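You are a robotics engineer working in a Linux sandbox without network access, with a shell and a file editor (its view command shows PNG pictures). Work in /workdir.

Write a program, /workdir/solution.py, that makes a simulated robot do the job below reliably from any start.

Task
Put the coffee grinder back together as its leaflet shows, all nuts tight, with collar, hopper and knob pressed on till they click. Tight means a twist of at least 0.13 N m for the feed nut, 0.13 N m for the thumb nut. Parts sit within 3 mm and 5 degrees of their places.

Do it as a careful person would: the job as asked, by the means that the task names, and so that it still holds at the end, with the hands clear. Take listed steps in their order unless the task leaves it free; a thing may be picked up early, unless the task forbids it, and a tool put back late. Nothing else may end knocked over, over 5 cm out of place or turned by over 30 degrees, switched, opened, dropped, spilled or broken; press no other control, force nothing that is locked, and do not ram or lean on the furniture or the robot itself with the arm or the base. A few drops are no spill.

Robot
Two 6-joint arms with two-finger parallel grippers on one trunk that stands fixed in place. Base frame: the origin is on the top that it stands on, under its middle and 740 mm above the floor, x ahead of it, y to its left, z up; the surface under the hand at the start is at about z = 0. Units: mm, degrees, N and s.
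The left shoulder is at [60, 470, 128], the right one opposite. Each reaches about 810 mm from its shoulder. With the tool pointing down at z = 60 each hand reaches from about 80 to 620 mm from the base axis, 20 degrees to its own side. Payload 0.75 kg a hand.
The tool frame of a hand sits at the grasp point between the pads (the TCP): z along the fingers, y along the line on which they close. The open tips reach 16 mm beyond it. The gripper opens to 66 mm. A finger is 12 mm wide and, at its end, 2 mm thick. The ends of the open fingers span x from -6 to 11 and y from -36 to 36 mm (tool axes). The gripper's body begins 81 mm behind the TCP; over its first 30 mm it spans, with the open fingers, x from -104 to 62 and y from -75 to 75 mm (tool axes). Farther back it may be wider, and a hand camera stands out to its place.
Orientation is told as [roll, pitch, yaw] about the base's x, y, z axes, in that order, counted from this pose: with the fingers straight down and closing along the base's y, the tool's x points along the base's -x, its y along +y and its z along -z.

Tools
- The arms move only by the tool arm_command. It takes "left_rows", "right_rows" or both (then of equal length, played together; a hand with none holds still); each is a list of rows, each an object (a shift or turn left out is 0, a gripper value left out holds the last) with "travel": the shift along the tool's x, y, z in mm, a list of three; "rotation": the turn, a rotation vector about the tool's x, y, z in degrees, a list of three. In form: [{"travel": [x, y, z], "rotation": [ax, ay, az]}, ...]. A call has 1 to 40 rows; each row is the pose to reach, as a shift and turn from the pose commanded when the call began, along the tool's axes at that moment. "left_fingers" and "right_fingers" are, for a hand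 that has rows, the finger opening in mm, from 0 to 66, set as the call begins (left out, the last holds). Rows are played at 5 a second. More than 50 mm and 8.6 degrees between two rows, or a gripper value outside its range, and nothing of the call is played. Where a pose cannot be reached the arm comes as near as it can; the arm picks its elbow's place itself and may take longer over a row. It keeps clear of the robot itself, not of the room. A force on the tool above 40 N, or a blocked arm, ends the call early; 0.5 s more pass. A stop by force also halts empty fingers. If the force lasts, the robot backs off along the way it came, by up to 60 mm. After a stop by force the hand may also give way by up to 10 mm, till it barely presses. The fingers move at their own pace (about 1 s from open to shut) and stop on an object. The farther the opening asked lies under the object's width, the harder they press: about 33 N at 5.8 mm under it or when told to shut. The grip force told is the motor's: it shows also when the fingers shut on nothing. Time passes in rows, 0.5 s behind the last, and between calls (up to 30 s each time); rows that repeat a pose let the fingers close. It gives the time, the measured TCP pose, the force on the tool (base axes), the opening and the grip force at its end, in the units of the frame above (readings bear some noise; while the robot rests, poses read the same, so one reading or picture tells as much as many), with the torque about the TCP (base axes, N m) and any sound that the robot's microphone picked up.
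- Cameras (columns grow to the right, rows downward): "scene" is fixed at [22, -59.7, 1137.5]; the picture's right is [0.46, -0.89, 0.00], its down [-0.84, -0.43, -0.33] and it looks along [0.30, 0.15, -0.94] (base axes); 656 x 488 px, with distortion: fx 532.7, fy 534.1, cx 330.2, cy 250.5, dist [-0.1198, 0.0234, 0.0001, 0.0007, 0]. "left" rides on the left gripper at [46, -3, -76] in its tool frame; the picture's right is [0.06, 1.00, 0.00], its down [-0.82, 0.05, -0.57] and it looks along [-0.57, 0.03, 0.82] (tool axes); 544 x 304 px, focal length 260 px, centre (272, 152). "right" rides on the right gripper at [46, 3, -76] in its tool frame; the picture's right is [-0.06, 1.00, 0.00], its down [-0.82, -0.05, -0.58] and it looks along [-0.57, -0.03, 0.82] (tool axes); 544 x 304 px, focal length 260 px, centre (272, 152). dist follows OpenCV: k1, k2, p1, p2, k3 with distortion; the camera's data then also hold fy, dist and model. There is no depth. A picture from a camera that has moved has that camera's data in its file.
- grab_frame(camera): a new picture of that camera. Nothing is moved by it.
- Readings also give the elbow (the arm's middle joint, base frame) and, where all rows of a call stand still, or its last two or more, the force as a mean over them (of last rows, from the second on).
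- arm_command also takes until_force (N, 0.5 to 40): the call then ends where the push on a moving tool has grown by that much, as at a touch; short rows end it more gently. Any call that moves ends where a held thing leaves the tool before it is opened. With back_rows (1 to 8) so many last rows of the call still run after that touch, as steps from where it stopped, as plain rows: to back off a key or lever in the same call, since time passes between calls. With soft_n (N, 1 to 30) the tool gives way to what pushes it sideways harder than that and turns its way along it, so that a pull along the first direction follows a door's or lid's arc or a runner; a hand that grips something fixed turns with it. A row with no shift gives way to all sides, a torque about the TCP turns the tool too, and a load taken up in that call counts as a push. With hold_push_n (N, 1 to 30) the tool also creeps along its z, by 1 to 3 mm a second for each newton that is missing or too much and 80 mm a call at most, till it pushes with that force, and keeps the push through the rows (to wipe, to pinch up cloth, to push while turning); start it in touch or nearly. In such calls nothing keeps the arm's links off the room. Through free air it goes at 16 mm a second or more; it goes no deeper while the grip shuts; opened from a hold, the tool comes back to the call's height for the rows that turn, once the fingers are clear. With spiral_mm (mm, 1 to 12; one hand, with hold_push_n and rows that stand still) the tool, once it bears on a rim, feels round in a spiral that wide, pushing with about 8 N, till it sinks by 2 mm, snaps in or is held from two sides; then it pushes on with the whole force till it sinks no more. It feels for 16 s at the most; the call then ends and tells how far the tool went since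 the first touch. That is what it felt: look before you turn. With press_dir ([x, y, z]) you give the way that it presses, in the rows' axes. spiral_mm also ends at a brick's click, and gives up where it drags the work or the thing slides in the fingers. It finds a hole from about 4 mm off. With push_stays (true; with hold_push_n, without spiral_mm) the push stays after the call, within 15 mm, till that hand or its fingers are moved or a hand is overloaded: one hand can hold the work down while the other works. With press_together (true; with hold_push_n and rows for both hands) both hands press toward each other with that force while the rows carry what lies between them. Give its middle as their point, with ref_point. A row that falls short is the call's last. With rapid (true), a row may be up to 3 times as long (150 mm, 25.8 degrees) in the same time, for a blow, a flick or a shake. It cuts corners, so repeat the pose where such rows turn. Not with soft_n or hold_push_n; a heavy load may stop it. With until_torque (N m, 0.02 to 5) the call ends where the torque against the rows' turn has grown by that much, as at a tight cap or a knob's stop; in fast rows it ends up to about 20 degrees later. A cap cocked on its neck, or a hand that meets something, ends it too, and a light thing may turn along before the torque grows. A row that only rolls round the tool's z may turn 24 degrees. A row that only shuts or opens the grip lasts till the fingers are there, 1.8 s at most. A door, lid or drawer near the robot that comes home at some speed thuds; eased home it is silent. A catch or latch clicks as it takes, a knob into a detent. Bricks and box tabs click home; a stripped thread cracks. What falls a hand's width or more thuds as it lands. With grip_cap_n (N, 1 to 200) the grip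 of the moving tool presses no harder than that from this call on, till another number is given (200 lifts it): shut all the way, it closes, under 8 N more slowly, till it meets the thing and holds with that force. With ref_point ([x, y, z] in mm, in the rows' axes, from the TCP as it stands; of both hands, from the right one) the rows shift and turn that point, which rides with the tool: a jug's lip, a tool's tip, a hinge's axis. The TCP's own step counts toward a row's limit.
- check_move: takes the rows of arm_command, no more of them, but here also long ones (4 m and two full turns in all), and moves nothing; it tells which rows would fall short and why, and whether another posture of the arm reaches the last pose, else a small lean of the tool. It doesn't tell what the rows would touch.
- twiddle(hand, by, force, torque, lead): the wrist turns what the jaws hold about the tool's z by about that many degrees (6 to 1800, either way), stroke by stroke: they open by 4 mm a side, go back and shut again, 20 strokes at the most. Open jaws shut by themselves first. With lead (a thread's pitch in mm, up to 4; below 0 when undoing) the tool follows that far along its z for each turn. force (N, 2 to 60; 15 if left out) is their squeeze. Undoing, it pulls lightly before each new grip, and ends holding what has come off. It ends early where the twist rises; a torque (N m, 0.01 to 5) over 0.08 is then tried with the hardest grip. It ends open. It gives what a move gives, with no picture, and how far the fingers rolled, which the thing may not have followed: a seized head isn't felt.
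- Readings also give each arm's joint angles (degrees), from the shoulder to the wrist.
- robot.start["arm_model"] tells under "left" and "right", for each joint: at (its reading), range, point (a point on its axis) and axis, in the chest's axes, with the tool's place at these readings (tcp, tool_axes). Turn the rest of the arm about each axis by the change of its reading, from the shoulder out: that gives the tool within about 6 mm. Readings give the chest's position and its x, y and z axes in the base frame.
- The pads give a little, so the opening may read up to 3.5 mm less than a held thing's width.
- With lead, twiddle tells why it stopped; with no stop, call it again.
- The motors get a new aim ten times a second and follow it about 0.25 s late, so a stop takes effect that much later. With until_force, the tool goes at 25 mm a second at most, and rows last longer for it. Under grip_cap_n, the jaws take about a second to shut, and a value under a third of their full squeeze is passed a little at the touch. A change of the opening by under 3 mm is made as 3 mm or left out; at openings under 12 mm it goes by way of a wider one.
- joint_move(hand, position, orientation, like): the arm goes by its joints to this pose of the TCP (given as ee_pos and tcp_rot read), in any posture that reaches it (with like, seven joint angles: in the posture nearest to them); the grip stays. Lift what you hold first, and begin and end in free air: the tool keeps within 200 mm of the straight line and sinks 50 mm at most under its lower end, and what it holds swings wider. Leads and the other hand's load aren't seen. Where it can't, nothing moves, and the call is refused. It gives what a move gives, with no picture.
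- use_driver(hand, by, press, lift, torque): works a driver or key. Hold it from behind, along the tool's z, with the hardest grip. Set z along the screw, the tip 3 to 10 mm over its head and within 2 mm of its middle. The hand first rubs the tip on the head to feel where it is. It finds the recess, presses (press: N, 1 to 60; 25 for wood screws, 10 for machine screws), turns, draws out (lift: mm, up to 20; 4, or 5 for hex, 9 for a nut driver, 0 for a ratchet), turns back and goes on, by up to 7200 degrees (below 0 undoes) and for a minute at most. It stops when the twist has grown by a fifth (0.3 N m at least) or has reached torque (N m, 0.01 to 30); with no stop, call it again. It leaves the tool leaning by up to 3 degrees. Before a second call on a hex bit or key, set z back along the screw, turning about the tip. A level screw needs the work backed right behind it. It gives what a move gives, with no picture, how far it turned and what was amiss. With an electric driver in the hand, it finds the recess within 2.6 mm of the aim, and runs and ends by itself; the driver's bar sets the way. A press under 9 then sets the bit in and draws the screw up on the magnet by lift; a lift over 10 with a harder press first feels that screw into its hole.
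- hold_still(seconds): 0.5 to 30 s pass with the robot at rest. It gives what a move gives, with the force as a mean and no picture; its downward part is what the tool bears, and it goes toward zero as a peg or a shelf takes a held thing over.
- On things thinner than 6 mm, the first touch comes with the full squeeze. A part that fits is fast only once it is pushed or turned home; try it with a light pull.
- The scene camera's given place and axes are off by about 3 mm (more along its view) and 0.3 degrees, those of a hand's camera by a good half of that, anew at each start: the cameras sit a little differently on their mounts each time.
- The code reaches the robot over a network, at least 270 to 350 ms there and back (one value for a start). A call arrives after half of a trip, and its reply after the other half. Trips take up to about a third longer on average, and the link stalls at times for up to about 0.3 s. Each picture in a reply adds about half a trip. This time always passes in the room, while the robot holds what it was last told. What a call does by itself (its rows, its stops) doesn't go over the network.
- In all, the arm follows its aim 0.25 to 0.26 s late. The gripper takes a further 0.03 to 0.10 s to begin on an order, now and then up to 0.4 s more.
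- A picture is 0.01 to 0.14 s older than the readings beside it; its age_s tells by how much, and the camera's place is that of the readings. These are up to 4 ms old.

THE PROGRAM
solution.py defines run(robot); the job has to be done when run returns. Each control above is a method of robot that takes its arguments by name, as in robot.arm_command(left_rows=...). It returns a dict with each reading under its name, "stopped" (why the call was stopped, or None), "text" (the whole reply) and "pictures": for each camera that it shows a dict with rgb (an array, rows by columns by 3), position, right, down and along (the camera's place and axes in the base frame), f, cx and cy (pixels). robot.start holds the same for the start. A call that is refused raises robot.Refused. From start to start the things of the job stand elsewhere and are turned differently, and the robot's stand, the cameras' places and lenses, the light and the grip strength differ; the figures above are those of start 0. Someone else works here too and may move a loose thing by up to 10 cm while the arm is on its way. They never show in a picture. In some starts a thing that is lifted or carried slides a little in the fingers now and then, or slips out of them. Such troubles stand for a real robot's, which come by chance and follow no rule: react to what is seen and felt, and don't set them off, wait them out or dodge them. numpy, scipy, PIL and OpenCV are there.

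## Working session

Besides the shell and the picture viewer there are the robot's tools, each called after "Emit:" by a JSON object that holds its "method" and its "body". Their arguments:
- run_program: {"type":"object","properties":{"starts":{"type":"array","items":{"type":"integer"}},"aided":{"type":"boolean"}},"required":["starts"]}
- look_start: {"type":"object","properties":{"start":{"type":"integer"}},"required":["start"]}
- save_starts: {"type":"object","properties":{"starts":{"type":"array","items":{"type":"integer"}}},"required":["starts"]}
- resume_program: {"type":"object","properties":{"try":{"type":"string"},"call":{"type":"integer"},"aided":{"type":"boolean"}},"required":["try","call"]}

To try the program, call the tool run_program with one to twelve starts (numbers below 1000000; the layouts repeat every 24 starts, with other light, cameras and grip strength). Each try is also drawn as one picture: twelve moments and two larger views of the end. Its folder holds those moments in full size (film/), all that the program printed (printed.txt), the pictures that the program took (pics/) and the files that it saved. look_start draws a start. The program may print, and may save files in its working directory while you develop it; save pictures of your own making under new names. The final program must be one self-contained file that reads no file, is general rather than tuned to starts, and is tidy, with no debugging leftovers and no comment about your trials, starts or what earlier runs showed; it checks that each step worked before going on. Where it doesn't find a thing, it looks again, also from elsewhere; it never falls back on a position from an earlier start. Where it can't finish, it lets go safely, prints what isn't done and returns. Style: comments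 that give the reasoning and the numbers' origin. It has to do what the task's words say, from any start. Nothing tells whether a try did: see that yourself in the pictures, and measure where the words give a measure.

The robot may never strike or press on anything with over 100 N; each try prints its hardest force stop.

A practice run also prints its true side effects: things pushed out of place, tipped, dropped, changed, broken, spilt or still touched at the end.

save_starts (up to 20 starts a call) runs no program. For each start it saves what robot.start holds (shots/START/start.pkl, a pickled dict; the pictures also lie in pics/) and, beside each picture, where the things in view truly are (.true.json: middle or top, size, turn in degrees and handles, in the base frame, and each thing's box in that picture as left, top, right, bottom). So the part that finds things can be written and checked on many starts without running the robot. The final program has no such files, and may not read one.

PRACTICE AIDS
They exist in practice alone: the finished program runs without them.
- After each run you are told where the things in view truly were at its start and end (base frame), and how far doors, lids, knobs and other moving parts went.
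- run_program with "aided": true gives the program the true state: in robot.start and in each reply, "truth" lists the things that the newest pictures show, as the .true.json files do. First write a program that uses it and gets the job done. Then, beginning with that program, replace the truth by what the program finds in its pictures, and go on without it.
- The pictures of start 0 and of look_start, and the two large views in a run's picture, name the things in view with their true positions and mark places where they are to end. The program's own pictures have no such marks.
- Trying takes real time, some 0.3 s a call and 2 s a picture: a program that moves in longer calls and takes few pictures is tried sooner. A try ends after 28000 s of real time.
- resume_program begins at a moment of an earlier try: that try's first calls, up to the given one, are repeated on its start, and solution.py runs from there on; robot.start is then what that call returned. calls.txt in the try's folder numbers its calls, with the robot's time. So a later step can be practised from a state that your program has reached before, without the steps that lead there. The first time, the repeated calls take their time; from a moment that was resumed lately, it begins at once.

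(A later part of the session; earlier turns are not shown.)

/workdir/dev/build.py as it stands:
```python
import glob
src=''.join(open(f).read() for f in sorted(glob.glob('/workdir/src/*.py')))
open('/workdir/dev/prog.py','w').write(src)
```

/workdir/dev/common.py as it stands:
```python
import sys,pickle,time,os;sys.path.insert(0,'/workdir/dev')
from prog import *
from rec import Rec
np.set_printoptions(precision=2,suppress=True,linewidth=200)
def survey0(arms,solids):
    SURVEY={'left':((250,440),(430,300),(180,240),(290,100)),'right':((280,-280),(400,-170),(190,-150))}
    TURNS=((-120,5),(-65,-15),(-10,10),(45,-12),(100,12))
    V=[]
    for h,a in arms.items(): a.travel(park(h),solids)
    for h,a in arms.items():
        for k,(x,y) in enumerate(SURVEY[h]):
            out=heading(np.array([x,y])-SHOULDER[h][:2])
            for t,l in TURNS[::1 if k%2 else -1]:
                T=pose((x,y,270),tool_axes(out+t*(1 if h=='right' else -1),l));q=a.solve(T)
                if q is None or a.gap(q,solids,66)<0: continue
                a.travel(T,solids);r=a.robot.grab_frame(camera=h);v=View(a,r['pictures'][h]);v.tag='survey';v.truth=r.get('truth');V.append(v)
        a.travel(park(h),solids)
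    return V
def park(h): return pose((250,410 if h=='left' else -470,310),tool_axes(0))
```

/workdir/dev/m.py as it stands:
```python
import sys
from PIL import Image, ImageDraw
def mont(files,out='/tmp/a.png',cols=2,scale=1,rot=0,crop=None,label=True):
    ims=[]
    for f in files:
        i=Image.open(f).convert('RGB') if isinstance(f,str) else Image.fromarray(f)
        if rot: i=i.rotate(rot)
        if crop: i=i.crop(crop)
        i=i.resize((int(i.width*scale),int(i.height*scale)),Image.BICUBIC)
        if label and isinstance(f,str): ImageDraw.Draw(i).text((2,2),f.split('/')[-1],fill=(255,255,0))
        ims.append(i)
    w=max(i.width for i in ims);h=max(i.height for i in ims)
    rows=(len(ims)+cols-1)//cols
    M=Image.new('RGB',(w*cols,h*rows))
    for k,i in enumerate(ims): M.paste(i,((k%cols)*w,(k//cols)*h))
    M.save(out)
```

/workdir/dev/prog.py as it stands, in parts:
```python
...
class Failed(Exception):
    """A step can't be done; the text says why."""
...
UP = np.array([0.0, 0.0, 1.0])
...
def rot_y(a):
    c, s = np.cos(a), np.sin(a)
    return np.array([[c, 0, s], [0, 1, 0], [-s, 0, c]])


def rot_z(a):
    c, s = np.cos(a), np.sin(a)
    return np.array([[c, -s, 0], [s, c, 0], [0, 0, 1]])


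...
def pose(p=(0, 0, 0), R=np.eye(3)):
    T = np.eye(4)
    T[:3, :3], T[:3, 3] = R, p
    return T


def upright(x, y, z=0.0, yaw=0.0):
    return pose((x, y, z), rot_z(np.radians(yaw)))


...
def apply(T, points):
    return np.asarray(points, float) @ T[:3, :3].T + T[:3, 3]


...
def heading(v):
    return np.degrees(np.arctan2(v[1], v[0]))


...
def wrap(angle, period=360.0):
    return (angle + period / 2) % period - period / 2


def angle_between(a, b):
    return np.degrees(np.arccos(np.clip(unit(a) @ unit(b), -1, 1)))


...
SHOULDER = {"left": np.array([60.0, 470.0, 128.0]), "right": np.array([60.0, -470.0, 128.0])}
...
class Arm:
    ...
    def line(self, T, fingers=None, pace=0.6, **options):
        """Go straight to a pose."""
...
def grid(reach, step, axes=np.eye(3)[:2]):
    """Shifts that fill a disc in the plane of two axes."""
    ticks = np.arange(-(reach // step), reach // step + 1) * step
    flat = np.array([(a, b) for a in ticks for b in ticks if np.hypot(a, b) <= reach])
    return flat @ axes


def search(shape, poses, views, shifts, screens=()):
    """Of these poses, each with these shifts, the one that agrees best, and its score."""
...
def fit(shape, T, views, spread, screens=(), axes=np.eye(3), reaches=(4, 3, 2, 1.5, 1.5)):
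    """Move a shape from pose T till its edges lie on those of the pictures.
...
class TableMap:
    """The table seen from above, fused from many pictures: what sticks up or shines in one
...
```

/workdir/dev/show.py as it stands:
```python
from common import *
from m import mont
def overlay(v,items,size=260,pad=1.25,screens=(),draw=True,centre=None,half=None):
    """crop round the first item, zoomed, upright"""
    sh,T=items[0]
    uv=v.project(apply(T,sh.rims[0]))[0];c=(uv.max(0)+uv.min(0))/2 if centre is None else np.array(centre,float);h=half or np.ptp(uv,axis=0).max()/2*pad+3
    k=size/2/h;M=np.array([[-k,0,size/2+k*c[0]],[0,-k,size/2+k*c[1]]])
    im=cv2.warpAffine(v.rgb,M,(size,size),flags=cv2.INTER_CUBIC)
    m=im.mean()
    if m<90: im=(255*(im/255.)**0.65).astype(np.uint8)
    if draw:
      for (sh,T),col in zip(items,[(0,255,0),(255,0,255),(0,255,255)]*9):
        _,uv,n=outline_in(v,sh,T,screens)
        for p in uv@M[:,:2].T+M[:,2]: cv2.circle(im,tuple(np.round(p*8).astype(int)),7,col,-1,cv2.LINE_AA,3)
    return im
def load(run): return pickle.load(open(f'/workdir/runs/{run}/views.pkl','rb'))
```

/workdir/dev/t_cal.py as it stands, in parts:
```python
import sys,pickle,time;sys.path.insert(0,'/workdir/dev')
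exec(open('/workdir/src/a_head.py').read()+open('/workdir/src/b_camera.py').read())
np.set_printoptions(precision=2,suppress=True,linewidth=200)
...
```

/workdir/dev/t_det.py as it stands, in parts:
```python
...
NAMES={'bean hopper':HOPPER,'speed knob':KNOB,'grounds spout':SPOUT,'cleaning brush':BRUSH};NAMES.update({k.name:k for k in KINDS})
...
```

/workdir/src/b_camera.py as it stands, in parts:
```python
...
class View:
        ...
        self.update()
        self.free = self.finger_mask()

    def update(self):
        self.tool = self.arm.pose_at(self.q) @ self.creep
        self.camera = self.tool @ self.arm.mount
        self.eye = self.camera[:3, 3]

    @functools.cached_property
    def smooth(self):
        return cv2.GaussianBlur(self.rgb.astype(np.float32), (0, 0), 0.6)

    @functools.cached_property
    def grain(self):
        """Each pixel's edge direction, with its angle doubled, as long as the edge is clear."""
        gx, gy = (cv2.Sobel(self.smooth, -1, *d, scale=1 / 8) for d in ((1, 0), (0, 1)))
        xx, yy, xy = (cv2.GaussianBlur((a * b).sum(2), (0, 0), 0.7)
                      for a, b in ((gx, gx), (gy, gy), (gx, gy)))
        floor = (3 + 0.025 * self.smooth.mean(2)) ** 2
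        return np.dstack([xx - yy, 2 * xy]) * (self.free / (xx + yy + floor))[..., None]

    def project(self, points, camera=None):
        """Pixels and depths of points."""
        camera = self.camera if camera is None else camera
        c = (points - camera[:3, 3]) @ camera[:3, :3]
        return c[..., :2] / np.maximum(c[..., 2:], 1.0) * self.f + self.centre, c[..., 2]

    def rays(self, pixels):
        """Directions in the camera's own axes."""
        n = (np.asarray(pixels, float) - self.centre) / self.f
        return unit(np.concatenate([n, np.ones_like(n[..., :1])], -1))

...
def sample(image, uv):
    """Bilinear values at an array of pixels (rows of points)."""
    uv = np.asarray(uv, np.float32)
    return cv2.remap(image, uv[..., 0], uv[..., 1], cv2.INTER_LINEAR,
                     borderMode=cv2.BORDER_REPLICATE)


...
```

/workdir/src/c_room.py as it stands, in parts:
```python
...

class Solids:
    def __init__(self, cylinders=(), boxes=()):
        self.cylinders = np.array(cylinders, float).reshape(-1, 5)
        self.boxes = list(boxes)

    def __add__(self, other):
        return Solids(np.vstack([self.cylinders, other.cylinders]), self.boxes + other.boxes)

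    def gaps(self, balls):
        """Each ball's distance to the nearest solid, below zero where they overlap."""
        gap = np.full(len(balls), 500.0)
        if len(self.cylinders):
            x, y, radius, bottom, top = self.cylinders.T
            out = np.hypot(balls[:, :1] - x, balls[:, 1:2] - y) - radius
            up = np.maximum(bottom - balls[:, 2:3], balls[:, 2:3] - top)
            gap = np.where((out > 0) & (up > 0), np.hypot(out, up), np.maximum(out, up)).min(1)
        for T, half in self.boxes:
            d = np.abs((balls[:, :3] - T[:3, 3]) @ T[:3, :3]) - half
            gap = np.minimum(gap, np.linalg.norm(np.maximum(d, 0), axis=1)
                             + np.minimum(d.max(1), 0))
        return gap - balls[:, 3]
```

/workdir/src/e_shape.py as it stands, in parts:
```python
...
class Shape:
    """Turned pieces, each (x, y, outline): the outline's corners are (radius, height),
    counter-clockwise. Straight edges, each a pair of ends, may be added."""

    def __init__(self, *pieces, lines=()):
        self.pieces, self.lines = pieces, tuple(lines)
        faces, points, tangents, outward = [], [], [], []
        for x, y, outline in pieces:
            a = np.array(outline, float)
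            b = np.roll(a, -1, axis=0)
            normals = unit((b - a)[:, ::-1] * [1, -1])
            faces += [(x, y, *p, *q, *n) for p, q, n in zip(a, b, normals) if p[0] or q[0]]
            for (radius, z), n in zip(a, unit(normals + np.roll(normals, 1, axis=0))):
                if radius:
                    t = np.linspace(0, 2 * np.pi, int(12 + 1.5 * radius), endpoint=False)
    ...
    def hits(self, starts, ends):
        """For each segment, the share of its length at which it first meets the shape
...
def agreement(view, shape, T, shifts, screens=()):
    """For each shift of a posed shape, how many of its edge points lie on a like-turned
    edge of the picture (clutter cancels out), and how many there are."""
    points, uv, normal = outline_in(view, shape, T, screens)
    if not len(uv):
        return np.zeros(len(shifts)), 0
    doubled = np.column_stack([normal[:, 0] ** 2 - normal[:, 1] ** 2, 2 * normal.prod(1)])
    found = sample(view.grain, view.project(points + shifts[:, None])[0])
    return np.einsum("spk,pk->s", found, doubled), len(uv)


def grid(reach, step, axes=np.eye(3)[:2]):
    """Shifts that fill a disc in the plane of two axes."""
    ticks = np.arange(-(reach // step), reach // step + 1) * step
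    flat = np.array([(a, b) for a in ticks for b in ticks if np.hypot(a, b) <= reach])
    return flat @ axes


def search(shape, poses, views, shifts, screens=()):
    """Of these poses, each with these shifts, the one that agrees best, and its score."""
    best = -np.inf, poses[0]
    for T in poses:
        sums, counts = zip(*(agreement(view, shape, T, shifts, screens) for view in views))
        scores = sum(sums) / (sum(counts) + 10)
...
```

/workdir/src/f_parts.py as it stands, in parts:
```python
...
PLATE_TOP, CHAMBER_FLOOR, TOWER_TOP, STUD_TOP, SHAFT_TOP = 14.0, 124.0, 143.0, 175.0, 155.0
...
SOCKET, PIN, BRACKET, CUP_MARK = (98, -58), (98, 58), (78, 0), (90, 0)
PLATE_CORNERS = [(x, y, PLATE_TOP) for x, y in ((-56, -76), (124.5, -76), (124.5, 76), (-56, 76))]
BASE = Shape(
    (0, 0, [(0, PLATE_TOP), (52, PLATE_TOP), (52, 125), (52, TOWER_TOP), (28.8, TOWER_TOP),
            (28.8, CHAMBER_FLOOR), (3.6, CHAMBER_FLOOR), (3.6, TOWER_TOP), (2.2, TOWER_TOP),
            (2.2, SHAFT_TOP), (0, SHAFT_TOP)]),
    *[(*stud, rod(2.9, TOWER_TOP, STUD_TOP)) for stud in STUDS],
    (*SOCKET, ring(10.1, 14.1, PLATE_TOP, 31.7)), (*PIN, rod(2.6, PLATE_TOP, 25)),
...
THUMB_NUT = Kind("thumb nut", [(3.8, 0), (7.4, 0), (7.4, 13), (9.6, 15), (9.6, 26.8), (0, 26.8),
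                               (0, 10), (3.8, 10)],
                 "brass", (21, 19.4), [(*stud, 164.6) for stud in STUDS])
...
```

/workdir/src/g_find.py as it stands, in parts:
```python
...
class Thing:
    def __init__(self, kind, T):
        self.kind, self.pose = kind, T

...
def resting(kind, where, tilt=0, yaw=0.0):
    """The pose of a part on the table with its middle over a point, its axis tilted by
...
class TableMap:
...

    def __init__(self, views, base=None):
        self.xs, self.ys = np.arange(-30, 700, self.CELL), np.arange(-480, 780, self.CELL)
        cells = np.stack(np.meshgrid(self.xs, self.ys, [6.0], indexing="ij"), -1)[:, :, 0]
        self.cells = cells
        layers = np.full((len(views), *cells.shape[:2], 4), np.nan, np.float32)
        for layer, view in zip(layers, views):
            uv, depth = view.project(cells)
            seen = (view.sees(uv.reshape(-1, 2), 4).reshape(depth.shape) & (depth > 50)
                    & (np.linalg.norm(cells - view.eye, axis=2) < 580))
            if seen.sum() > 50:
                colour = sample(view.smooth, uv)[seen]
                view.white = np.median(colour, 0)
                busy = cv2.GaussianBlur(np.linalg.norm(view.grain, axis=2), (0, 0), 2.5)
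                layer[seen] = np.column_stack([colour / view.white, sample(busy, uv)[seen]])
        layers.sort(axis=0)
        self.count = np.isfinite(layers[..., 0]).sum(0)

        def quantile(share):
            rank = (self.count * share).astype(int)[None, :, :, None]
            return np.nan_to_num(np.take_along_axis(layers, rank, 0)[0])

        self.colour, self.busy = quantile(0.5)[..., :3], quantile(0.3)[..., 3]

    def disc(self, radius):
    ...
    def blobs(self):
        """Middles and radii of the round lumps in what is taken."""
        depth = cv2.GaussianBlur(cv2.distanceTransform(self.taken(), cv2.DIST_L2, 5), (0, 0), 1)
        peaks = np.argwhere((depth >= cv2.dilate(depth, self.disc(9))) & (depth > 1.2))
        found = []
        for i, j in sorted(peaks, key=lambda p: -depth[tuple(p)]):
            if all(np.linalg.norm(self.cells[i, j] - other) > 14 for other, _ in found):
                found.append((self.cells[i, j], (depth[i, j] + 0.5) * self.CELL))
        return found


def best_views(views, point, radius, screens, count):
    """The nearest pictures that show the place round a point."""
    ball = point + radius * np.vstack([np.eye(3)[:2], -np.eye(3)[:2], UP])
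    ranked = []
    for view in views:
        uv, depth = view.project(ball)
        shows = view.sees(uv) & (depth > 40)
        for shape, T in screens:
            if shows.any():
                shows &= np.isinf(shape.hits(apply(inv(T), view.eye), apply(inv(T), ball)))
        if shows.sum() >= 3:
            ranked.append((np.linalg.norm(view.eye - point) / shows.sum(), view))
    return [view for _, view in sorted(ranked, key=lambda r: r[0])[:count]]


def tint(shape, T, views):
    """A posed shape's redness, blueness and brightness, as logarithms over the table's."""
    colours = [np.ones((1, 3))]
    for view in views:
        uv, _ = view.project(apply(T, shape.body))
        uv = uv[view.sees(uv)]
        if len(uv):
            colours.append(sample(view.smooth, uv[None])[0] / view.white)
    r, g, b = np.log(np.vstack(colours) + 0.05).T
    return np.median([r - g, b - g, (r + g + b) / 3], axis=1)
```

View /tmp/a.png

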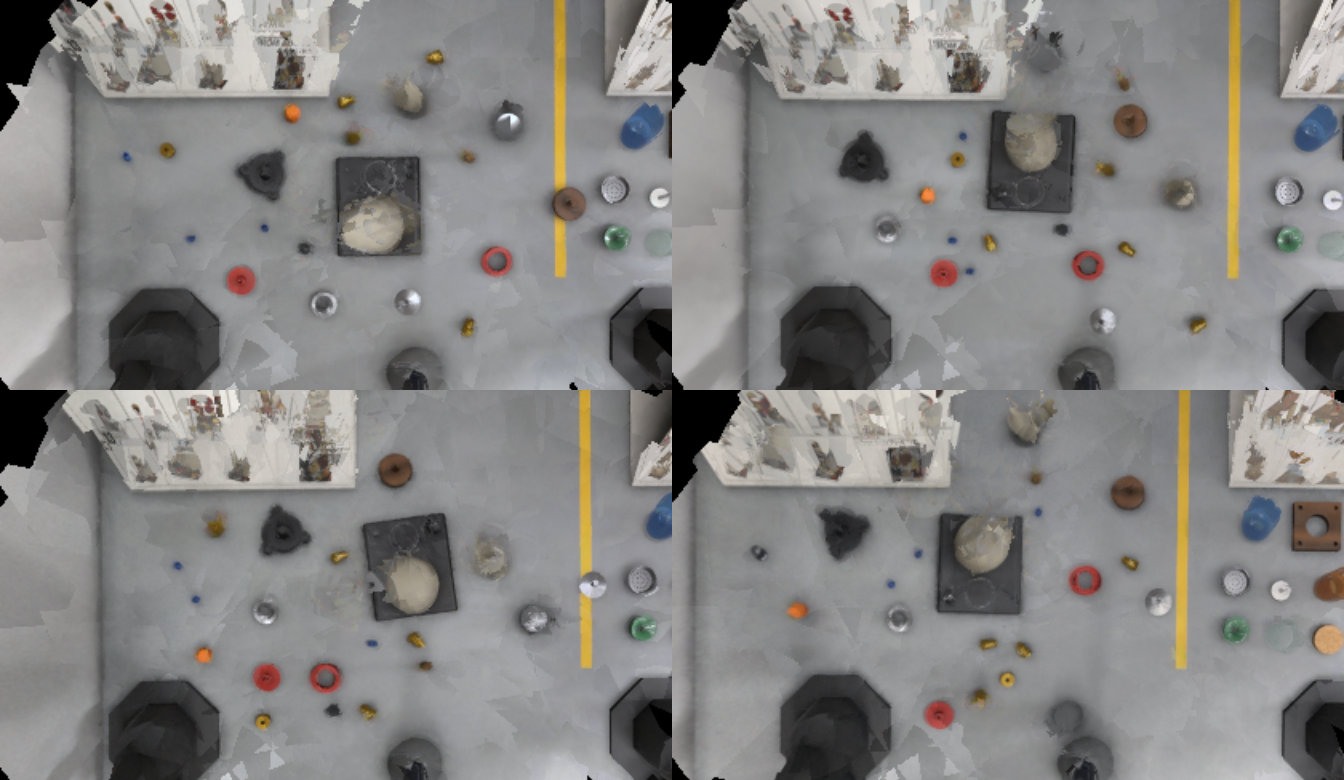

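```bash
cd /workdir/dev; cat > t_room.py <<'E'
from show import *
for s in (0,1,2,3,6,7,9,12):
    arms,V,P,TR=pickle.load(open(f'/tmp/sv{s}.pkl','rb'))
    M=TableMap(V);c=np.log(M.colour+.05);ok=M.count>=2
    def prof(a,rows): 
        import warnings;warnings.simplefilter('ignore')
        return np.nan_to_num(np.nanmedian(np.where(ok,a,np.nan)[rows],0))
    yel=prof(c[...,0]-c[...,2],(M.xs>200)&(M.xs<500));k=np.convolve(yel,np.ones(6)/6,'same').argmax()
    br=prof(c.mean(2),(M.xs>200)&(M.xs<480));j=np.searchsorted(M.ys,M.ys[k]+910)
    print(s,'tape',M.ys[k],yel[k].round(2),'wall',br[j-8:j+12:2],'else',br[40:j-12].min().round(2),br[40:j-12].max().round(2))
    j=np.searchsorted(M.ys,M.ys[k]+643);i=np.searchsorted(M.xs,517)
    print('   leaflet x',np.median(c.mean(2)[i-4:i+12,j-40:j+40],1))
    print('   y',c.mean(2)[i+3:i+8].mean(0)[j-80:j+80:5])
E
python t_room.py
```

```text
0 tape -270.0 1.17 wall [-0.08 -0.1  -0.14 -0.24 -0.27 -0.11  0.02  0.12  0.15  0.19] else -0.86 0.15
   leaflet x [-0.09 -0.14 -0.2  -0.22  0.1   0.3   0.29  0.26  0.29  0.32  0.33  0.33  0.33  0.32  0.29  0.31]
   y [-0.   -0.04  0.35  0.39  0.39  0.21 -0.11 -0.21 -0.43  0.3   0.39  0.35  0.38  0.38  0.37  0.08 -0.21  0.04  0.13  0.32  0.31  0.28  0.3   0.28  0.29  0.21  0.26 -0.07 -0.27 -0.07  0.23 -0.24]
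1 tape -267.0 1.15 wall [-0.12 -0.15 -0.21 -0.32 -0.18 -0.04  0.07  0.12  0.14  0.15] else -0.88 0.16
   leaflet x [-0.16 -0.2  -0.17  0.06  0.25  0.29  0.25  0.31  0.33  0.34  0.35  0.33  0.32  0.32  0.28  0.3 ]
   y [ 0.08  0.03  0.36  0.39  0.4   0.17 -0.43 -0.32 -0.38  0.33  0.4   0.4   0.39  0.4   0.38  0.06 -0.33 -0.18  0.22  0.35  0.35  0.33  0.31  0.31  0.31  0.24  0.28 -0.4  -0.25 -0.14  0.22 -0.36]
2 tape -273.0 1.12 wall [-0.09 -0.13 -0.16 -0.25 -0.31 -0.14 -0.01  0.07  0.11  0.14] else -0.77 0.14
   leaflet x [-0.19 -0.21 -0.04  0.27  0.32  0.29  0.3   0.34  0.35  0.35  0.36  0.35  0.34  0.34  0.33  0.34]
   y [-0.02  0.04  0.26  0.35  0.31 -0.71 -0.47 -0.66 -0.48  0.34  0.42  0.42  0.42  0.42  0.41 -0.36 -0.22 -0.18  0.33  0.36  0.34  0.36  0.36  0.33  0.31  0.29  0.31 -0.31 -0.14  0.26  0.08 -0.25]
3 tape -324.0 1.17 wall [-0.11 -0.17 -0.2  -0.31 -0.37 -0.17 -0.05  0.02  0.06  0.08] else -0.66 0.15
   leaflet x [-0.09 -0.13 -0.2  -0.27 -0.09  0.31  0.3   0.26  0.31  0.34  0.34  0.35  0.35  0.36  0.32  0.31]
   y [ 0.05  0.04  0.35  0.36  0.36 -0.5  -0.31 -0.51 -0.25  0.33  0.34  0.29  0.35  0.38  0.38 -0.08  0.04  0.11  0.33  0.33  0.28  0.26  0.22  0.27  0.3   0.25  0.26 -0.2  -0.08  0.13  0.11 -0.22]
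6 tape -318.0 1.09 wall [-0.04 -0.09 -0.14 -0.29 -0.29 -0.19 -0.08 -0.01  0.02  0.03] else -0.67 0.15
   leaflet x [ 0.01 -0.03 -0.07 -0.14 -0.21  0.01  0.26  0.26  0.25  0.29  0.31  0.32  0.31  0.27  0.26  0.13]
   y [-0.09  0.26  0.32  0.3   0.3   0.31  0.3   0.26  0.2   0.28  0.31  0.3   0.31  0.31  0.32  0.31  0.31  0.29  0.29  0.06  0.07  0.25  0.22 -0.04  0.03  0.02  0.    0.01  0.05  0.05  0.03  0.01]
7 tape -276.0 1.18 wall [-0.09 -0.12 -0.21 -0.32 -0.23 -0.1   0.02  0.09  0.12  0.14] else -0.68 0.12
   leaflet x [-0.11 -0.17 -0.22 -0.25  0.03  0.27  0.26  0.19  0.29  0.3   0.3   0.3   0.29  0.22  0.23  0.24]
   y [ 0.04 -0.03  0.31  0.32  0.3  -0.36 -0.41 -0.28 -0.49  0.29  0.33  0.27  0.32  0.32  0.28 -0.15 -0.38 -0.19  0.22  0.29  0.29  0.23  0.28  0.17  0.15  0.12  0.26 -0.29 -0.13  0.2  -0.05 -0.2 ]
9 tape -318.0 1.11 wall [-0.11 -0.14 -0.18 -0.33 -0.27 -0.12 -0.03  0.02  0.05  0.08] else -0.68 0.15
   leaflet x [-0.17 -0.21 -0.1   0.25  0.31  0.26  0.29  0.33  0.33  0.32  0.33  0.33  0.33  0.33  0.33  0.32]
   y [ 0.02  0.05  0.3   0.37  0.39 -0.5  -0.47 -0.39 -0.43  0.33  0.35  0.33  0.36  0.38  0.41 -0.08 -0.31 -0.17  0.33  0.35  0.33  0.24  0.05  0.11  0.24  0.31  0.32 -0.26 -0.13 -0.08  0.24 -0.29]
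12 tape -177.0 1.1 wall [ 0.01 -0.04 -0.07 -0.11 -0.28 -0.24 -0.08  0.03  0.09  0.13] else -0.77 0.13
   leaflet x [-0.06 -0.11 -0.16 -0.19  0.01  0.21  0.26  0.28  0.27  0.28  0.29  0.29  0.29  0.28  0.27  0.22]
   y [-0.05 -0.09  0.22  0.29  0.31  0.18 -0.34 -0.2  -0.14 -0.39  0.27  0.31  0.26  0.32  0.35  0.33 -0.27 -0.04  0.08  0.28  0.34  0.29  0.26  0.26  0.25  0.26  0.27  0.3   0.14  0.29  0.33 -0.  ]
```

```bash
cd /workdir; python - <<'E'
import re
s=open('src/g_find.py').read()
s=s.replace("def __init__(self, views, base=None):","def __init__(self, views):")
s=s.replace('''        self.colour, self.busy = quantile(0.5)[..., :3], quantile(0.3)[..., 3]
''','''        r, g, b = np.log(quantile(0.5)[..., :3] + 0.05).transpose(2, 0, 1)
        self.bright, self.yellow = (r + g + b) / 3, r - b
        self.busy = quantile(0.3)[..., 3]
''')
s=s.replace('''        return found


def best_views''','''        return found

    def room(self):
        """The tape's y, and what stands round the job's side of the table."""
        band = (self.xs > 200) & (self.xs < 480)
        tape = self.ys[np.convolve(np.median(self.yellow[band], 0), np.ones(6), "same").argmax()]
        # The left wall is brighter than the shadow at its foot.
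        profile = np.median(self.bright[band], 0)
        wall = self.ys[((np.roll(profile, -4) - profile) * (self.ys > 480))[:-4].argmax()]
        # The leaflets' white feet share one line.
        white = (self.bright > 0.17) & (self.yellow < 0.4) & (self.ys < wall)
        row = ((np.roll(white, -3, 0) & ~white).sum(1) * (self.xs > 400))[:-6].argmax() + 2
        feet = cv2.morphologyEx(white[row + 1:row + 5].any(0).astype(np.uint8), cv2.MORPH_CLOSE,
                                np.ones((13, 1))).ravel()
        front = self.xs[row]
        boxes = [(pose((300, wall + 100, 400)), (900, 100, 900)),
                 (pose((front + 295, 0, 400)), (100, 900, 900)),  # the back wall
                 (pose((550, tape - 370, 0)), (400, 300, 170))]  # the other job's things
        for a, b in np.flatnonzero(np.diff(np.r_[0, feet, 0])).reshape(-1, 2):
            if (b - a) * self.CELL > 75 or a == 0:
                # A leaflet is 300 mm tall and leans back by 30 degrees.
                foot = pose((front, (self.ys[a] + self.ys[b - 1]) / 2, 0), rot_y(np.radians(28)))
                boxes.append((foot @ pose((60, 0, 150)), (60, (b - a) * self.CELL / 2 + 6, 155)))
        return tape, Solids(STAND, boxes)

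    def plate(self):
        """Middle and turn of the best dark oblong of the plate's size. The cream tower hides
        part of it."""
        mask = ((self.bright < -0.55) | (self.yellow > 0.15) & (self.bright > -0.2)) & (self.count > 1)
        mask = mask.astype(np.float32)
        for shoulder in SHOULDER.values():
            mask[np.linalg.norm((self.cells - shoulder)[..., :2], axis=2) < 125] = 0
        ticks = np.arange(-45, 46) * self.CELL
        flat = np.stack(np.meshgrid(ticks, ticks, indexing="ij"), -1)
        best = -np.inf, None, None
        for yaw in range(0, 180, 3):
            out = (np.abs(flat @ rot_z(np.radians(yaw))[:2, :2]) - PLATE_HALF).max(2)
            score = cv2.filter2D(mask, -1, (out < 0) - 2.0 * ((out > 0) & (out < 15)),
                                 borderType=cv2.BORDER_CONSTANT)
            best = max(best, (score.max(), self.cells.reshape(-1, 3)[score.argmax()], yaw),
                       key=lambda b: b[0])
        return best[1:]


def best_views''')
s+='''

def find_base(table, views):
    middle, yaw = table.plate()
    near = best_views(views, middle + 60 * UP, 70, (), 10)
    if not near:
        raise Failed("the grinder's base is not to be seen")
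    poses = [upright(*middle[:2], 0, yaw + back + k) @ pose(-PLATE_MIDDLE)
             for back in (0, 180) for k in (-4, -2, 0, 2, 4)]
    T, score = search(BASE, poses, near, grid(10, 2))
    if score < 0.2:
        raise Failed("the grinder's base is not to be seen")
    return fit(BASE, T, near, (5, 5, 0, 0, 0, 2))[0]


def lies(kind, fallen):
    """The ways in which a part is looked for, as (tilt, yaw)."""
    standing = [(0, yaw) for yaw in ([0] if kind.round else range(0, 120, 10))]
    lying = [(kind.lying_tilt, yaw) for yaw in range(0, 360 if kind.has_top else 180, 15)
             if kind.lying_tilt]
    if not fallen:
        return lying if kind is THUMB_NUT else standing
    return standing + lying + [(180, yaw) for _, yaw in standing if kind.has_top]


def identify(kind, point, views, screens, fallen=False):
    """The best pose of such a part round a point, and how well edges and colour suit."""
    shape = kind.shape
    # The map is that of the table's level, so a tall thing's lump lies off its foot.
    shifts = grid(10 + 0.3 * shape.height, 1.5 if shape.radius < 20 else 2)
    poses = [resting(kind, point, *lie) for lie in lies(kind, fallen)]
    T, score = search(shape, poses, views, shifts, screens)
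    low, high = COLOURS[kind.colour]
    colour = tint(shape, T, views)
    off = np.maximum(np.maximum(low - colour, colour - high), 0) / [0.1, 0.15, 0.3]
    return T, score / kind.clarity - 0.3 * np.linalg.norm(off)
'''
open('src/g_find.py','w').write(s)

s=open('src/f_parts.py').read()
s=s.replace('''PLATE_CORNERS = [(x, y, PLATE_TOP) for x, y in ((-56, -76), (124.5, -76), (124.5, 76), (-56, 76))]
''','''PLATE_MIDDLE, PLATE_HALF = np.array([34.25, 0, 0]), np.array([90.25, 76])
PLATE_CORNERS = [PLATE_MIDDLE + (*PLATE_HALF * signs, PLATE_TOP)
                 for signs in ((-1, -1), (1, -1), (1, 1), (-1, 1))]
''')
open('src/f_parts.py','w').write(s)
s=open('src/c_room.py').read()
s=s.replace('''

class Solids:''','''

# The scene camera's pole with its foot, and the two arms' feet.
STAND = [(0, 0, 55, 0, 120), (0, 0, 30, 0, 1200)] + [(*p[:2], 108, 0, 80) for p in SHOULDER.values()]


class Solids:''')
open('src/c_room.py','w').write(s)
E
python dev/build.py; cd dev; cat > t_room.py <<'E'
from show import *
from t_det import NAMES
ims=[]
for s in (0,1,2,3,6,7,9,12):
    arms,V,P,TR=pickle.load(open(f'/tmp/sv{s}.pkl','rb'));t=time.time()
    M=TableMap(V);tape,S=M.room();B=find_base(M,V)
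    b=[o for o in TR if 'base' in o['name']][0]
    print(s,tape,S.boxes[0][0][1,3]-100,[(T[0,3].round(),(T[1,3]-h[1]).round(),(T[1,3]+h[1]).round()) for T,h in S.boxes[3:]],apply(B,PLATE_MIDDLE)-b['centre'],round(wrap(heading(B[:,0])-b['yaw']+90),1),round(time.time()-t,1))
    for o in TR:
        if o['name']=='thumb nut':
            p=np.array(o['centre'],float);W=best_views(V,p,12,[(BASE,B)],6)
            T,sc=search(THUMB_NUT.shape,[resting(THUMB_NUT,p,90,a) for a in range(0,360,15)],W,grid(12,1.5))
            T2,sh,err=fit(THUMB_NUT.shape,T,W,(3,3,2,8,8,8));print('    ',round(sc,2),round(sh,2),'tilt',angle_between(T2[:3,2],UP).round(1),'mid z',apply(T2,[0,0,13.4])[2].round(1),o['size'],o['centre'][2])
            if s<3: ims+= [overlay(v,[(THUMB_NUT.shape,T2)],150) for v in W[:3]]
mont(ims,cols=9)
E
python t_room.py
```

```text
Traceback (most recent call last):
  File "/workdir/dev/t_room.py", line 6, in <module>
    M=TableMap(V);tape,S=M.room();B=find_base(M,V)
                                    ~~~~~~~~~^^^^^
  File "/workdir/dev/prog.py", line 1067, in find_base
    raise Failed("the grinder's base is not to be seen")
prog.Failed: the grinder's base is not to be seen
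```

View /tmp/a.png

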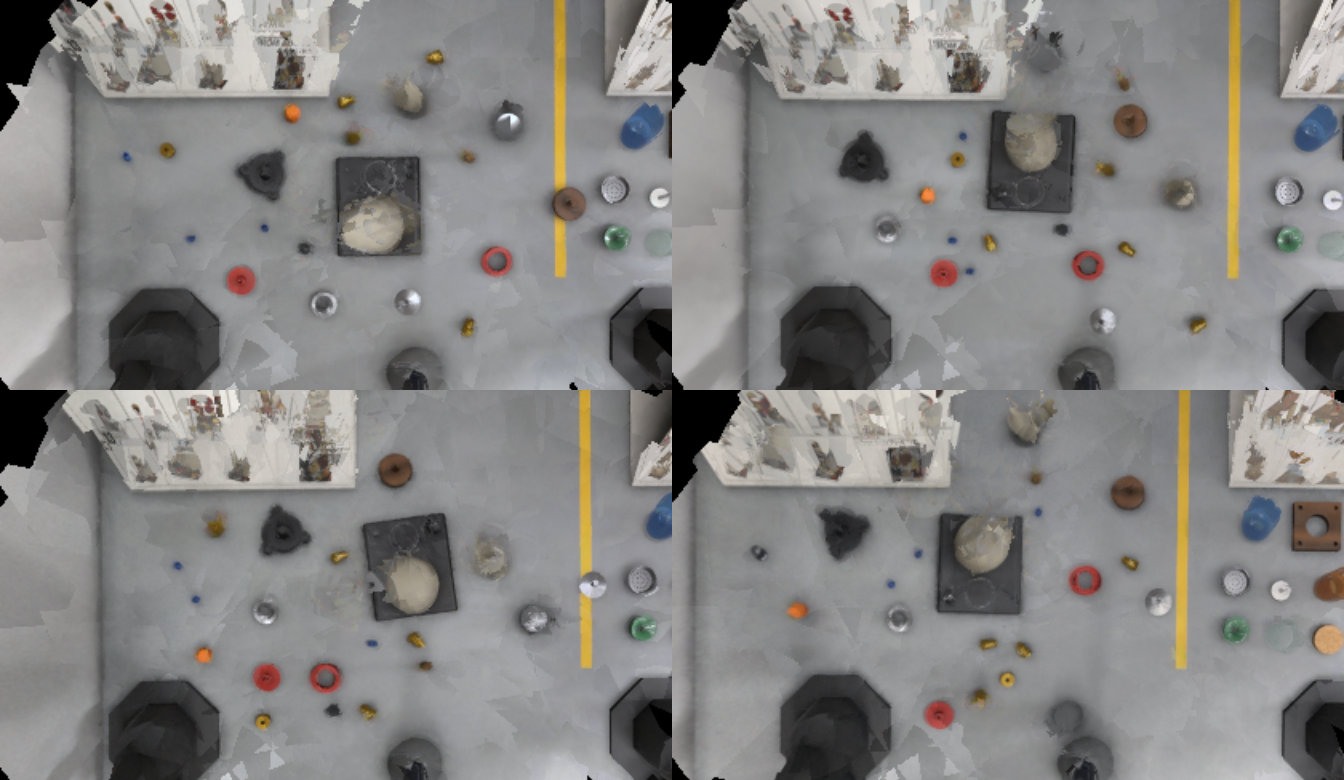

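```bash
cd /workdir/dev; cat > t_b.py <<'E'
from show import *
ims=[]
for s in (0,1,2,3,6,7,9,12):
    arms,V,P,TR=pickle.load(open(f'/tmp/sv{s}.pkl','rb'));t=time.time()
    M=TableMap(V);mid,yaw=M.plate();b=[o for o in TR if 'base' in o['name']][0]
    near = best_views(V, mid + 60 * UP, 70, (), 10)
    print(s,mid,yaw,b['centre'],b['yaw'],len(near),end=' ')
    for back in (0,180):
        T,sc=search(BASE,[upright(*mid[:2],0,yaw+back+k)@pose(-PLATE_MIDDLE) for k in(-4,-2,0,2,4)],near,grid(10,2)) if near else (0,0);print(round(sc,2),end=' ')
    print()
    ims.append((np.dstack([M.bright<-.55,(M.yellow>.15)&(M.bright>-.2),M.count<2])*255).astype(np.uint8)[::-1,::-1].copy())
mont(ims,cols=3)
E
python t_b.py
```

```text
0 [333.  63.   6.] 87 [315.0, 67.0, 88.0] 91.0 8 0.04 0.04 
1 [363.  33.   6.] 0 [362.0, 25.0, 88.0] -90.0 9 0.07 0.5 
2 [393. 105.   6.] 0 [398.0, 106.0, 88.0] -93.0 8 0.09 0.66 
3 [330.   3.   6.] 174 [337.0, 5.0, 88.0] -95.0 10 0.62 0.07 
6 [384.  27.   6.] 0 [381.0, 24.0, 88.0] -94.0 10 0.09 0.62 
7 [360.  99.   6.] 174 [361.0, 97.0, 88.0] 85.0 9 0.07 0.59 
9 [369.   9.   6.] 9 [372.0, 7.0, 88.0] 97.0 8 0.64 0.09 
12 [372. 201.   6.] 0 [372.0, 203.0, 88.0] -91.0 8 0.09 0.64 
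```

View /tmp/a.png

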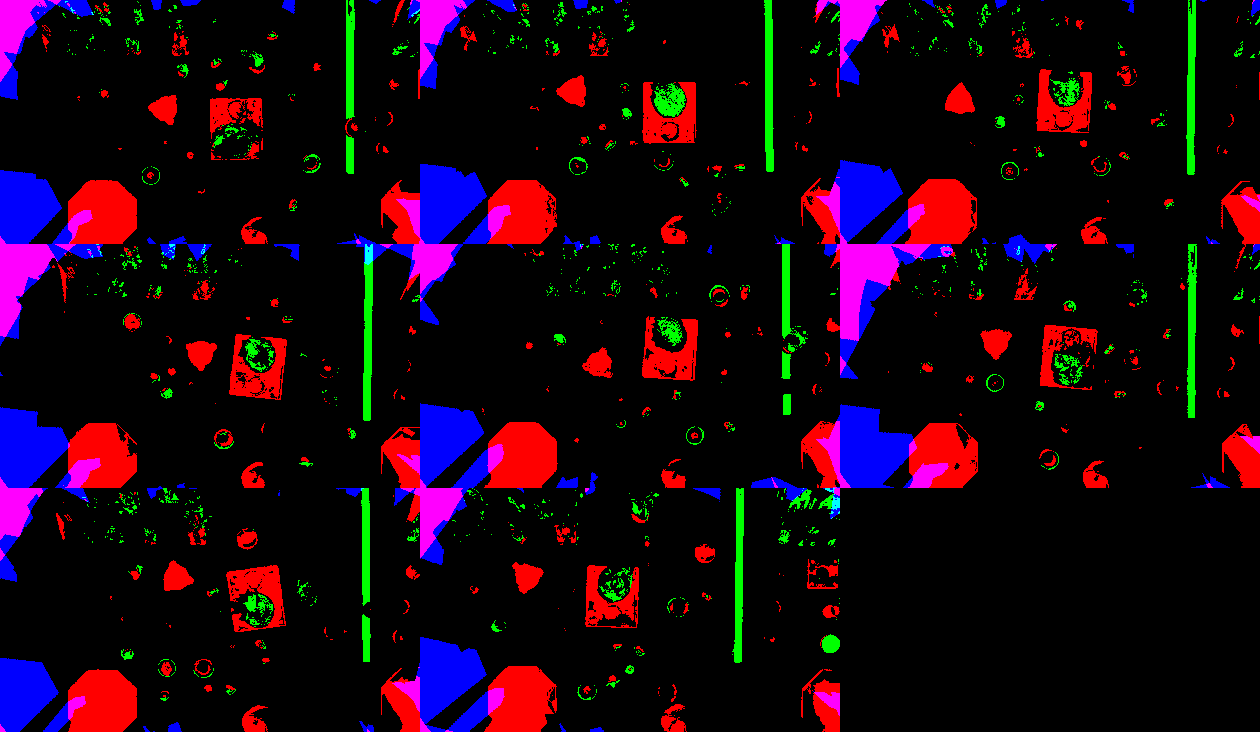

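```bash
cd /workdir; python - <<'E'
s=open('src/g_find.py').read()
a=s.index('        """Middle and turn of the best dark oblong');b=s.index('        for shoulder in SHOULDER.values():')
s=s[:a]+'''        """Middle and turn of the best dark oblong of the plate's size. Its border counts
        most, as the tower hides part of the rest."""
        mask = ((self.bright < -0.4) & (self.count > 1)).astype(np.float32)
'''+s[b:]
s=s.replace('''            score = cv2.filter2D(mask, -1, (out < 0) - 2.0 * ((out > 0) & (out < 15)),
                                 borderType=cv2.BORDER_CONSTANT)
''','''            kernel = np.select([out < -15, out < 0, out < 15], [0.2, 1.0, -1.0])
            score = cv2.filter2D(mask, -1, kernel, borderType=cv2.BORDER_CONSTANT)
''')
s=s.replace("for back in (0, 180) for k in (-4, -2, 0, 2, 4)]\n    T, score = search(BASE, poses, near, grid(10, 2))","for back in (0, 180) for k in (-6, -3, 0, 3, 6)]\n    T, score = search(BASE, poses, near, grid(21, 3))")
open('src/g_find.py','w').write(s)
E
python dev/build.py; cd dev; python t_room.py
```

```text
0 -270.0 642.0 [(np.float64(645.0), np.float64(-488.0), np.float64(-352.0)), (np.float64(645.0), np.float64(154.0), np.float64(596.0))] [ -2.55   1.64 -88.  ] -0.1 2.5
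     0.25 0.8 tilt 92.0 mid z 10.1 [20.0, 20.0, 27.0] 10.0
     0.38 0.8 tilt 90.8 mid z 10.2 [20.0, 20.0, 27.0] 10.0
     0.38 0.78 tilt 91.2 mid z 9.3 [20.0, 20.0, 27.0] 10.0
1 -267.0 642.0 [(np.float64(645.0), np.float64(-488.0), np.float64(-350.0)), (np.float64(645.0), np.float64(158.0), np.float64(596.0))] [  0.72   5.9  -88.  ] 0.6 2.6
     0.31 0.48 tilt 78.4 mid z 8.9 [20.0, 20.0, 27.0] 10.0
     0.29 0.82 tilt 90.5 mid z 8.0 [20.0, 20.0, 27.0] 10.0
     0.3 0.69 tilt 88.2 mid z 9.3 [20.0, 20.0, 27.0] 10.0
2 -273.0 639.0 [(np.float64(639.0), np.float64(-488.0), np.float64(-358.0)), (np.float64(639.0), np.float64(148.0), np.float64(584.0))] [ -2.91  -0.9  -88.  ] 0.3 2.6
     0.33 0.86 tilt 91.7 mid z 8.2 [20.0, 20.0, 27.0] 10.0
     0.26 0.78 tilt 90.2 mid z 7.4 [20.0, 20.0, 27.0] 10.0
     0.28 0.8 tilt 90.0 mid z 8.4 [20.0, 20.0, 27.0] 10.0
3 -324.0 588.0 [(np.float64(645.0), np.float64(-488.0), np.float64(-416.0)), (np.float64(645.0), np.float64(94.0), np.float64(538.0))] [ -6.01  -1.83 -88.  ] -0.8 2.6
     0.4 0.78 tilt 90.5 mid z 10.0 [20.0, 20.0, 27.0] 10.0
     0.26 0.73 tilt 89.3 mid z 10.5 [20.0, 20.0, 27.0] 10.0
     0.3 0.68 tilt 88.3 mid z 9.6 [20.0, 20.0, 27.0] 10.0
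6 -318.0 594.0 [(np.float64(651.0), np.float64(-488.0), np.float64(-404.0)), (np.float64(651.0), np.float64(70.0), np.float64(428.0))] [  5.05   3.23 -88.  ] 0.4 2.4
     0.25 0.41 tilt 93.2 mid z 7.9 [20.0, 20.0, 27.0] 10.0
     0.21 0.44 tilt 90.3 mid z 9.8 [20.0, 20.0, 27.0] 10.0
     0.33 0.77 tilt 90.0 mid z 8.6 [20.0, 20.0, 27.0] 10.0
7 -276.0 633.0 [(np.float64(642.0), np.float64(-488.0), np.float64(-358.0)), (np.float64(642.0), np.float64(146.0), np.float64(584.0))] [ -0.84  -4.43 -88.  ] -0.3 2.8
     0.34 0.88 tilt 91.1 mid z 7.7 [20.0, 20.0, 27.0] 10.0
     0.29 0.64 tilt 90.5 mid z 7.1 [20.0, 20.0, 27.0] 10.0
     0.42 0.8 tilt 90.8 mid z 6.5 [20.0, 20.0, 27.0] 10.0
9 -318.0 591.0 [(np.float64(642.0), np.float64(-488.0), np.float64(-400.0)), (np.float64(642.0), np.float64(106.0), np.float64(550.0))] [ -4.11   2.41 -88.  ] 0.5 2.4
     0.41 0.83 tilt 90.1 mid z 9.6 [20.0, 20.0, 27.0] 10.0
     0.4 0.84 tilt 91.7 mid z 9.0 [20.0, 20.0, 27.0] 10.0
     0.29 0.81 tilt 90.3 mid z 8.0 [20.0, 20.0, 27.0] 10.0
12 -177.0 738.0 [(np.float64(645.0), np.float64(-488.0), np.float64(-262.0)), (np.float64(645.0), np.float64(250.0), np.float64(694.0))] [ -0.11  -2.1  -88.  ] -0.9 2.6
     0.31 0.81 tilt 90.8 mid z 10.7 [20.0, 20.0, 27.0] 10.0
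     0.45 0.82 tilt 91.7 mid z 11.6 [20.0, 20.0, 27.0] 10.0
     0.34 0.53 tilt 89.8 mid z 8.7 [20.0, 20.0, 27.0] 10.0
```

View /tmp/a.png

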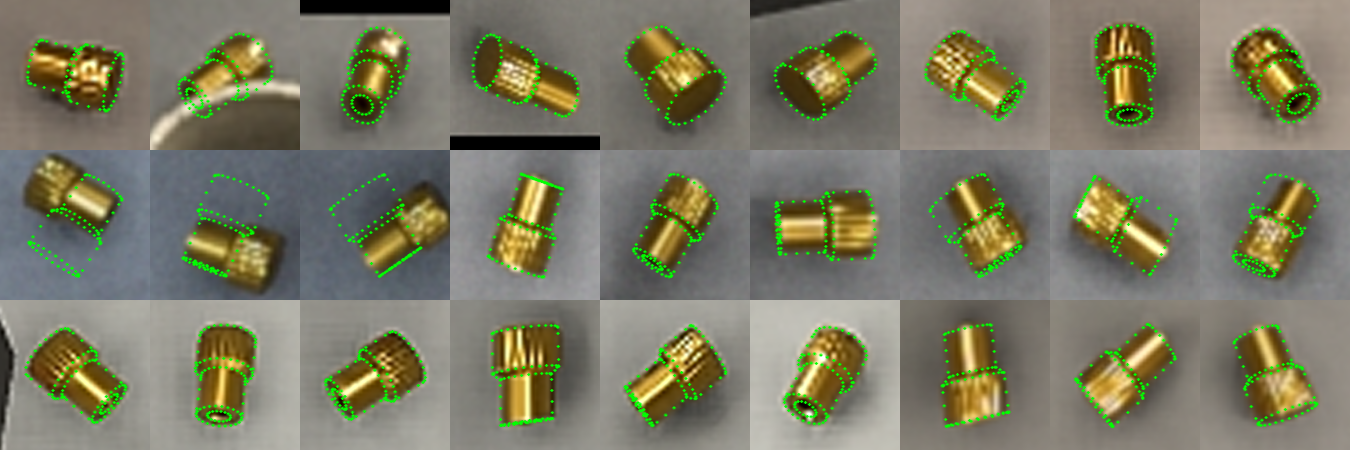

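```bash
cd /workdir; python - <<'E'
s=open('src/e_shape.py').read()
s=s.replace('''    counter-clockwise. Straight edges, each a pair of ends, may be added."""

    def __init__(self, *pieces, lines=()):
        self.pieces, self.lines = pieces, tuple(lines)
''','''    counter-clockwise. Straight edges, each a pair of ends, may be added, and a hue."""

    def __init__(self, *pieces, lines=(), hue=None):
        self.pieces, self.lines, self.hue = pieces, tuple(lines), hue
''')
s=s.replace('''    doubled = np.column_stack([normal[:, 0] ** 2 - normal[:, 1] ** 2, 2 * normal.prod(1)])
    found = sample(view.grain, view.project(points + shifts[:, None])[0])
    return np.einsum("spk,pk->s", found, doubled), len(uv)
''','''    doubled = np.column_stack([normal[:, 0] ** 2 - normal[:, 1] ** 2, 2 * normal.prod(1)])
    pixels = view.project(points + shifts[:, None])[0]
    total = np.einsum("spk,pk->s", sample(view.grain, pixels), doubled)
    if shape.hue is not None:
        # Gleams and knurls make false edges, so the hue has to end at the contour, too.
        back = inv(T) @ view.camera
        misses = [np.isinf(shape.hits(back[:3, 3], apply(back, 2000 * view.rays(uv + k * normal))))
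                  for k in (-1.5, 1.5)]
        outward = misses[1] * 1.0 - misses[0]
        contour = outward != 0
        if contour.any():
            step = 1.5 * (normal * outward[:, None])[contour]
            inner, outer = (np.clip(sample(view.hue, pixels[:, contour] + k * step) @ shape.hue
                                    / (shape.hue @ shape.hue), 0, 1) for k in (-1, 1))
            total = (total + len(uv) * (inner - outer).mean(1)) / 2
    return total, len(uv)
''')
open('src/e_shape.py','w').write(s)
s=open('src/b_camera.py').read()
s=s.replace('''    @functools.cached_property
    def grain(self):''','''    @functools.cached_property
    def hue(self):
        """Each pixel's redness and blueness, as logarithms over the table's."""
        logs = np.log(self.smooth / self.arm.white + 0.05).astype(np.float32)
        return logs[..., ::2] - logs[..., 1:2]

    @functools.cached_property
    def grain(self):''')
open('src/b_camera.py','w').write(s)
E
cd dev; cat > t_w.py <<'E'
from show import *
for s in (0,1,2):
    arms,V,P,TR=pickle.load(open(f'/tmp/sv{s}.pkl','rb'));M=TableMap(V)
    for a in arms.values():
        W=np.array([v.white for v in V if v.arm is a and hasattr(v,'white')]);L=np.log(W);print(s,a.side,np.median(W,0),'bright',L.mean(1).min().round(2),L.mean(1).max().round(2),'hue sd',(L[:,::2]-L[:,1:2]).std(0))
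R=pickle.load(open('/tmp/det0.pkl','rb'))+pickle.load(open('/tmp/det6.pkl','rb'))
for k in KINDS:
    A=np.array([(*row[k.name],r) for s,p,r,t,row in R if t==k.name])
    if len(A): print(k.name[:12].ljust(12),len(A),'min',A.min(0),'max',A.max(0))
E
python t_w.py
```

```text
0 left [123.46 120.15 112.18] bright 4.6 4.96 hue sd [0.01 0.01]
0 right [140.86 128.28 114.1 ] bright 4.71 5.02 hue sd [0.   0.01]
1 left [110.   118.21 128.67] bright 4.56 5.0 hue sd [0.   0.01]
1 right [130.89 131.19 128.58] bright 4.67 5.01 hue sd [0.   0.01]
2 left [130.   123.27 113.21] bright 4.65 5.09 hue sd [0.01 0.01]
2 right [156.94 155.46 144.9 ] bright 4.86 5.16 hue sd [0.   0.01]
thrust washe 8 min [ 0.69  0.13 -0.94 -0.68  0.   20.73] max [ 0.8   0.26 -0.58 -0.03  3.   23.06]
burr carrier 8 min [ 0.69  0.66 -0.11 -0.59  0.   30.89] max [ 0.79  1.04 -0.03 -0.21  4.47 33.62]
lower burr   8 min [ 0.42 -0.01  0.01 -0.25  0.   30.99] max [ 0.61  0.01  0.02 -0.04  4.47 33.21]
feed nut     8 min [ 0.45 -0.02  0.02 -0.84  0.   18.54] max [ 0.68 -0.    0.04 -0.56  4.74 20.93]
die spring   24 min [ 0.28 -0.28  0.32 -0.76  0.   12.81] max [ 0.69 -0.17  0.45 -0.34  6.   16.11]
upper burr h 8 min [ 0.42 -0.    0.02 -1.07  2.   48.21] max [ 0.62  0.01  0.03 -0.69  8.49 53.43]
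thumb nut    24 min [ 0.21  0.05 -0.82 -0.67 10.73 20.66] max [ 0.44  0.23 -0.08 -0.11 18.99 26.82]
grind collar 6 min [ 0.86  0.75 -0.07 -0.52  0.   37.72] max [ 0.9   0.89 -0.04 -0.37  4.47 39.33]
hopper       3 min [ 0.69  0.05 -0.11 -0.17  4.   38.77] max [ 0.85  0.06 -0.1   0.   10.   46.33]
bean guard   8 min [ 0.52 -0.    0.   -0.15  2.   30.06] max [ 0.73  0.02  0.04  0.27  4.47 31.54]
hopper lid   8 min [ 0.71  0.22 -0.25 -0.61  0.   39.6 ] max [ 0.8   0.29 -0.13 -0.35  6.   43.79]
brush        8 min [ 0.55  0.12 -0.28 -0.75  0.   18.74] max [ 0.7   0.2  -0.08 -0.55 12.   32.04]
knob         1 min [ 0.8   0.6  -0.69 -0.33  4.74 26.01] max [ 0.8   0.6  -0.69 -0.33  4.74 26.01]
spout        8 min [ 0.69  0.21 -0.94 -0.63  2.12 21.9 ] max [ 0.79  0.25 -0.63 -0.32  7.5  25.11]
dosing cup   7 min [ 0.73 -0.01  0.01 -0.43  2.   37.43] max [ 0.79  0.    0.03 -0.27 10.2  46.25]
```

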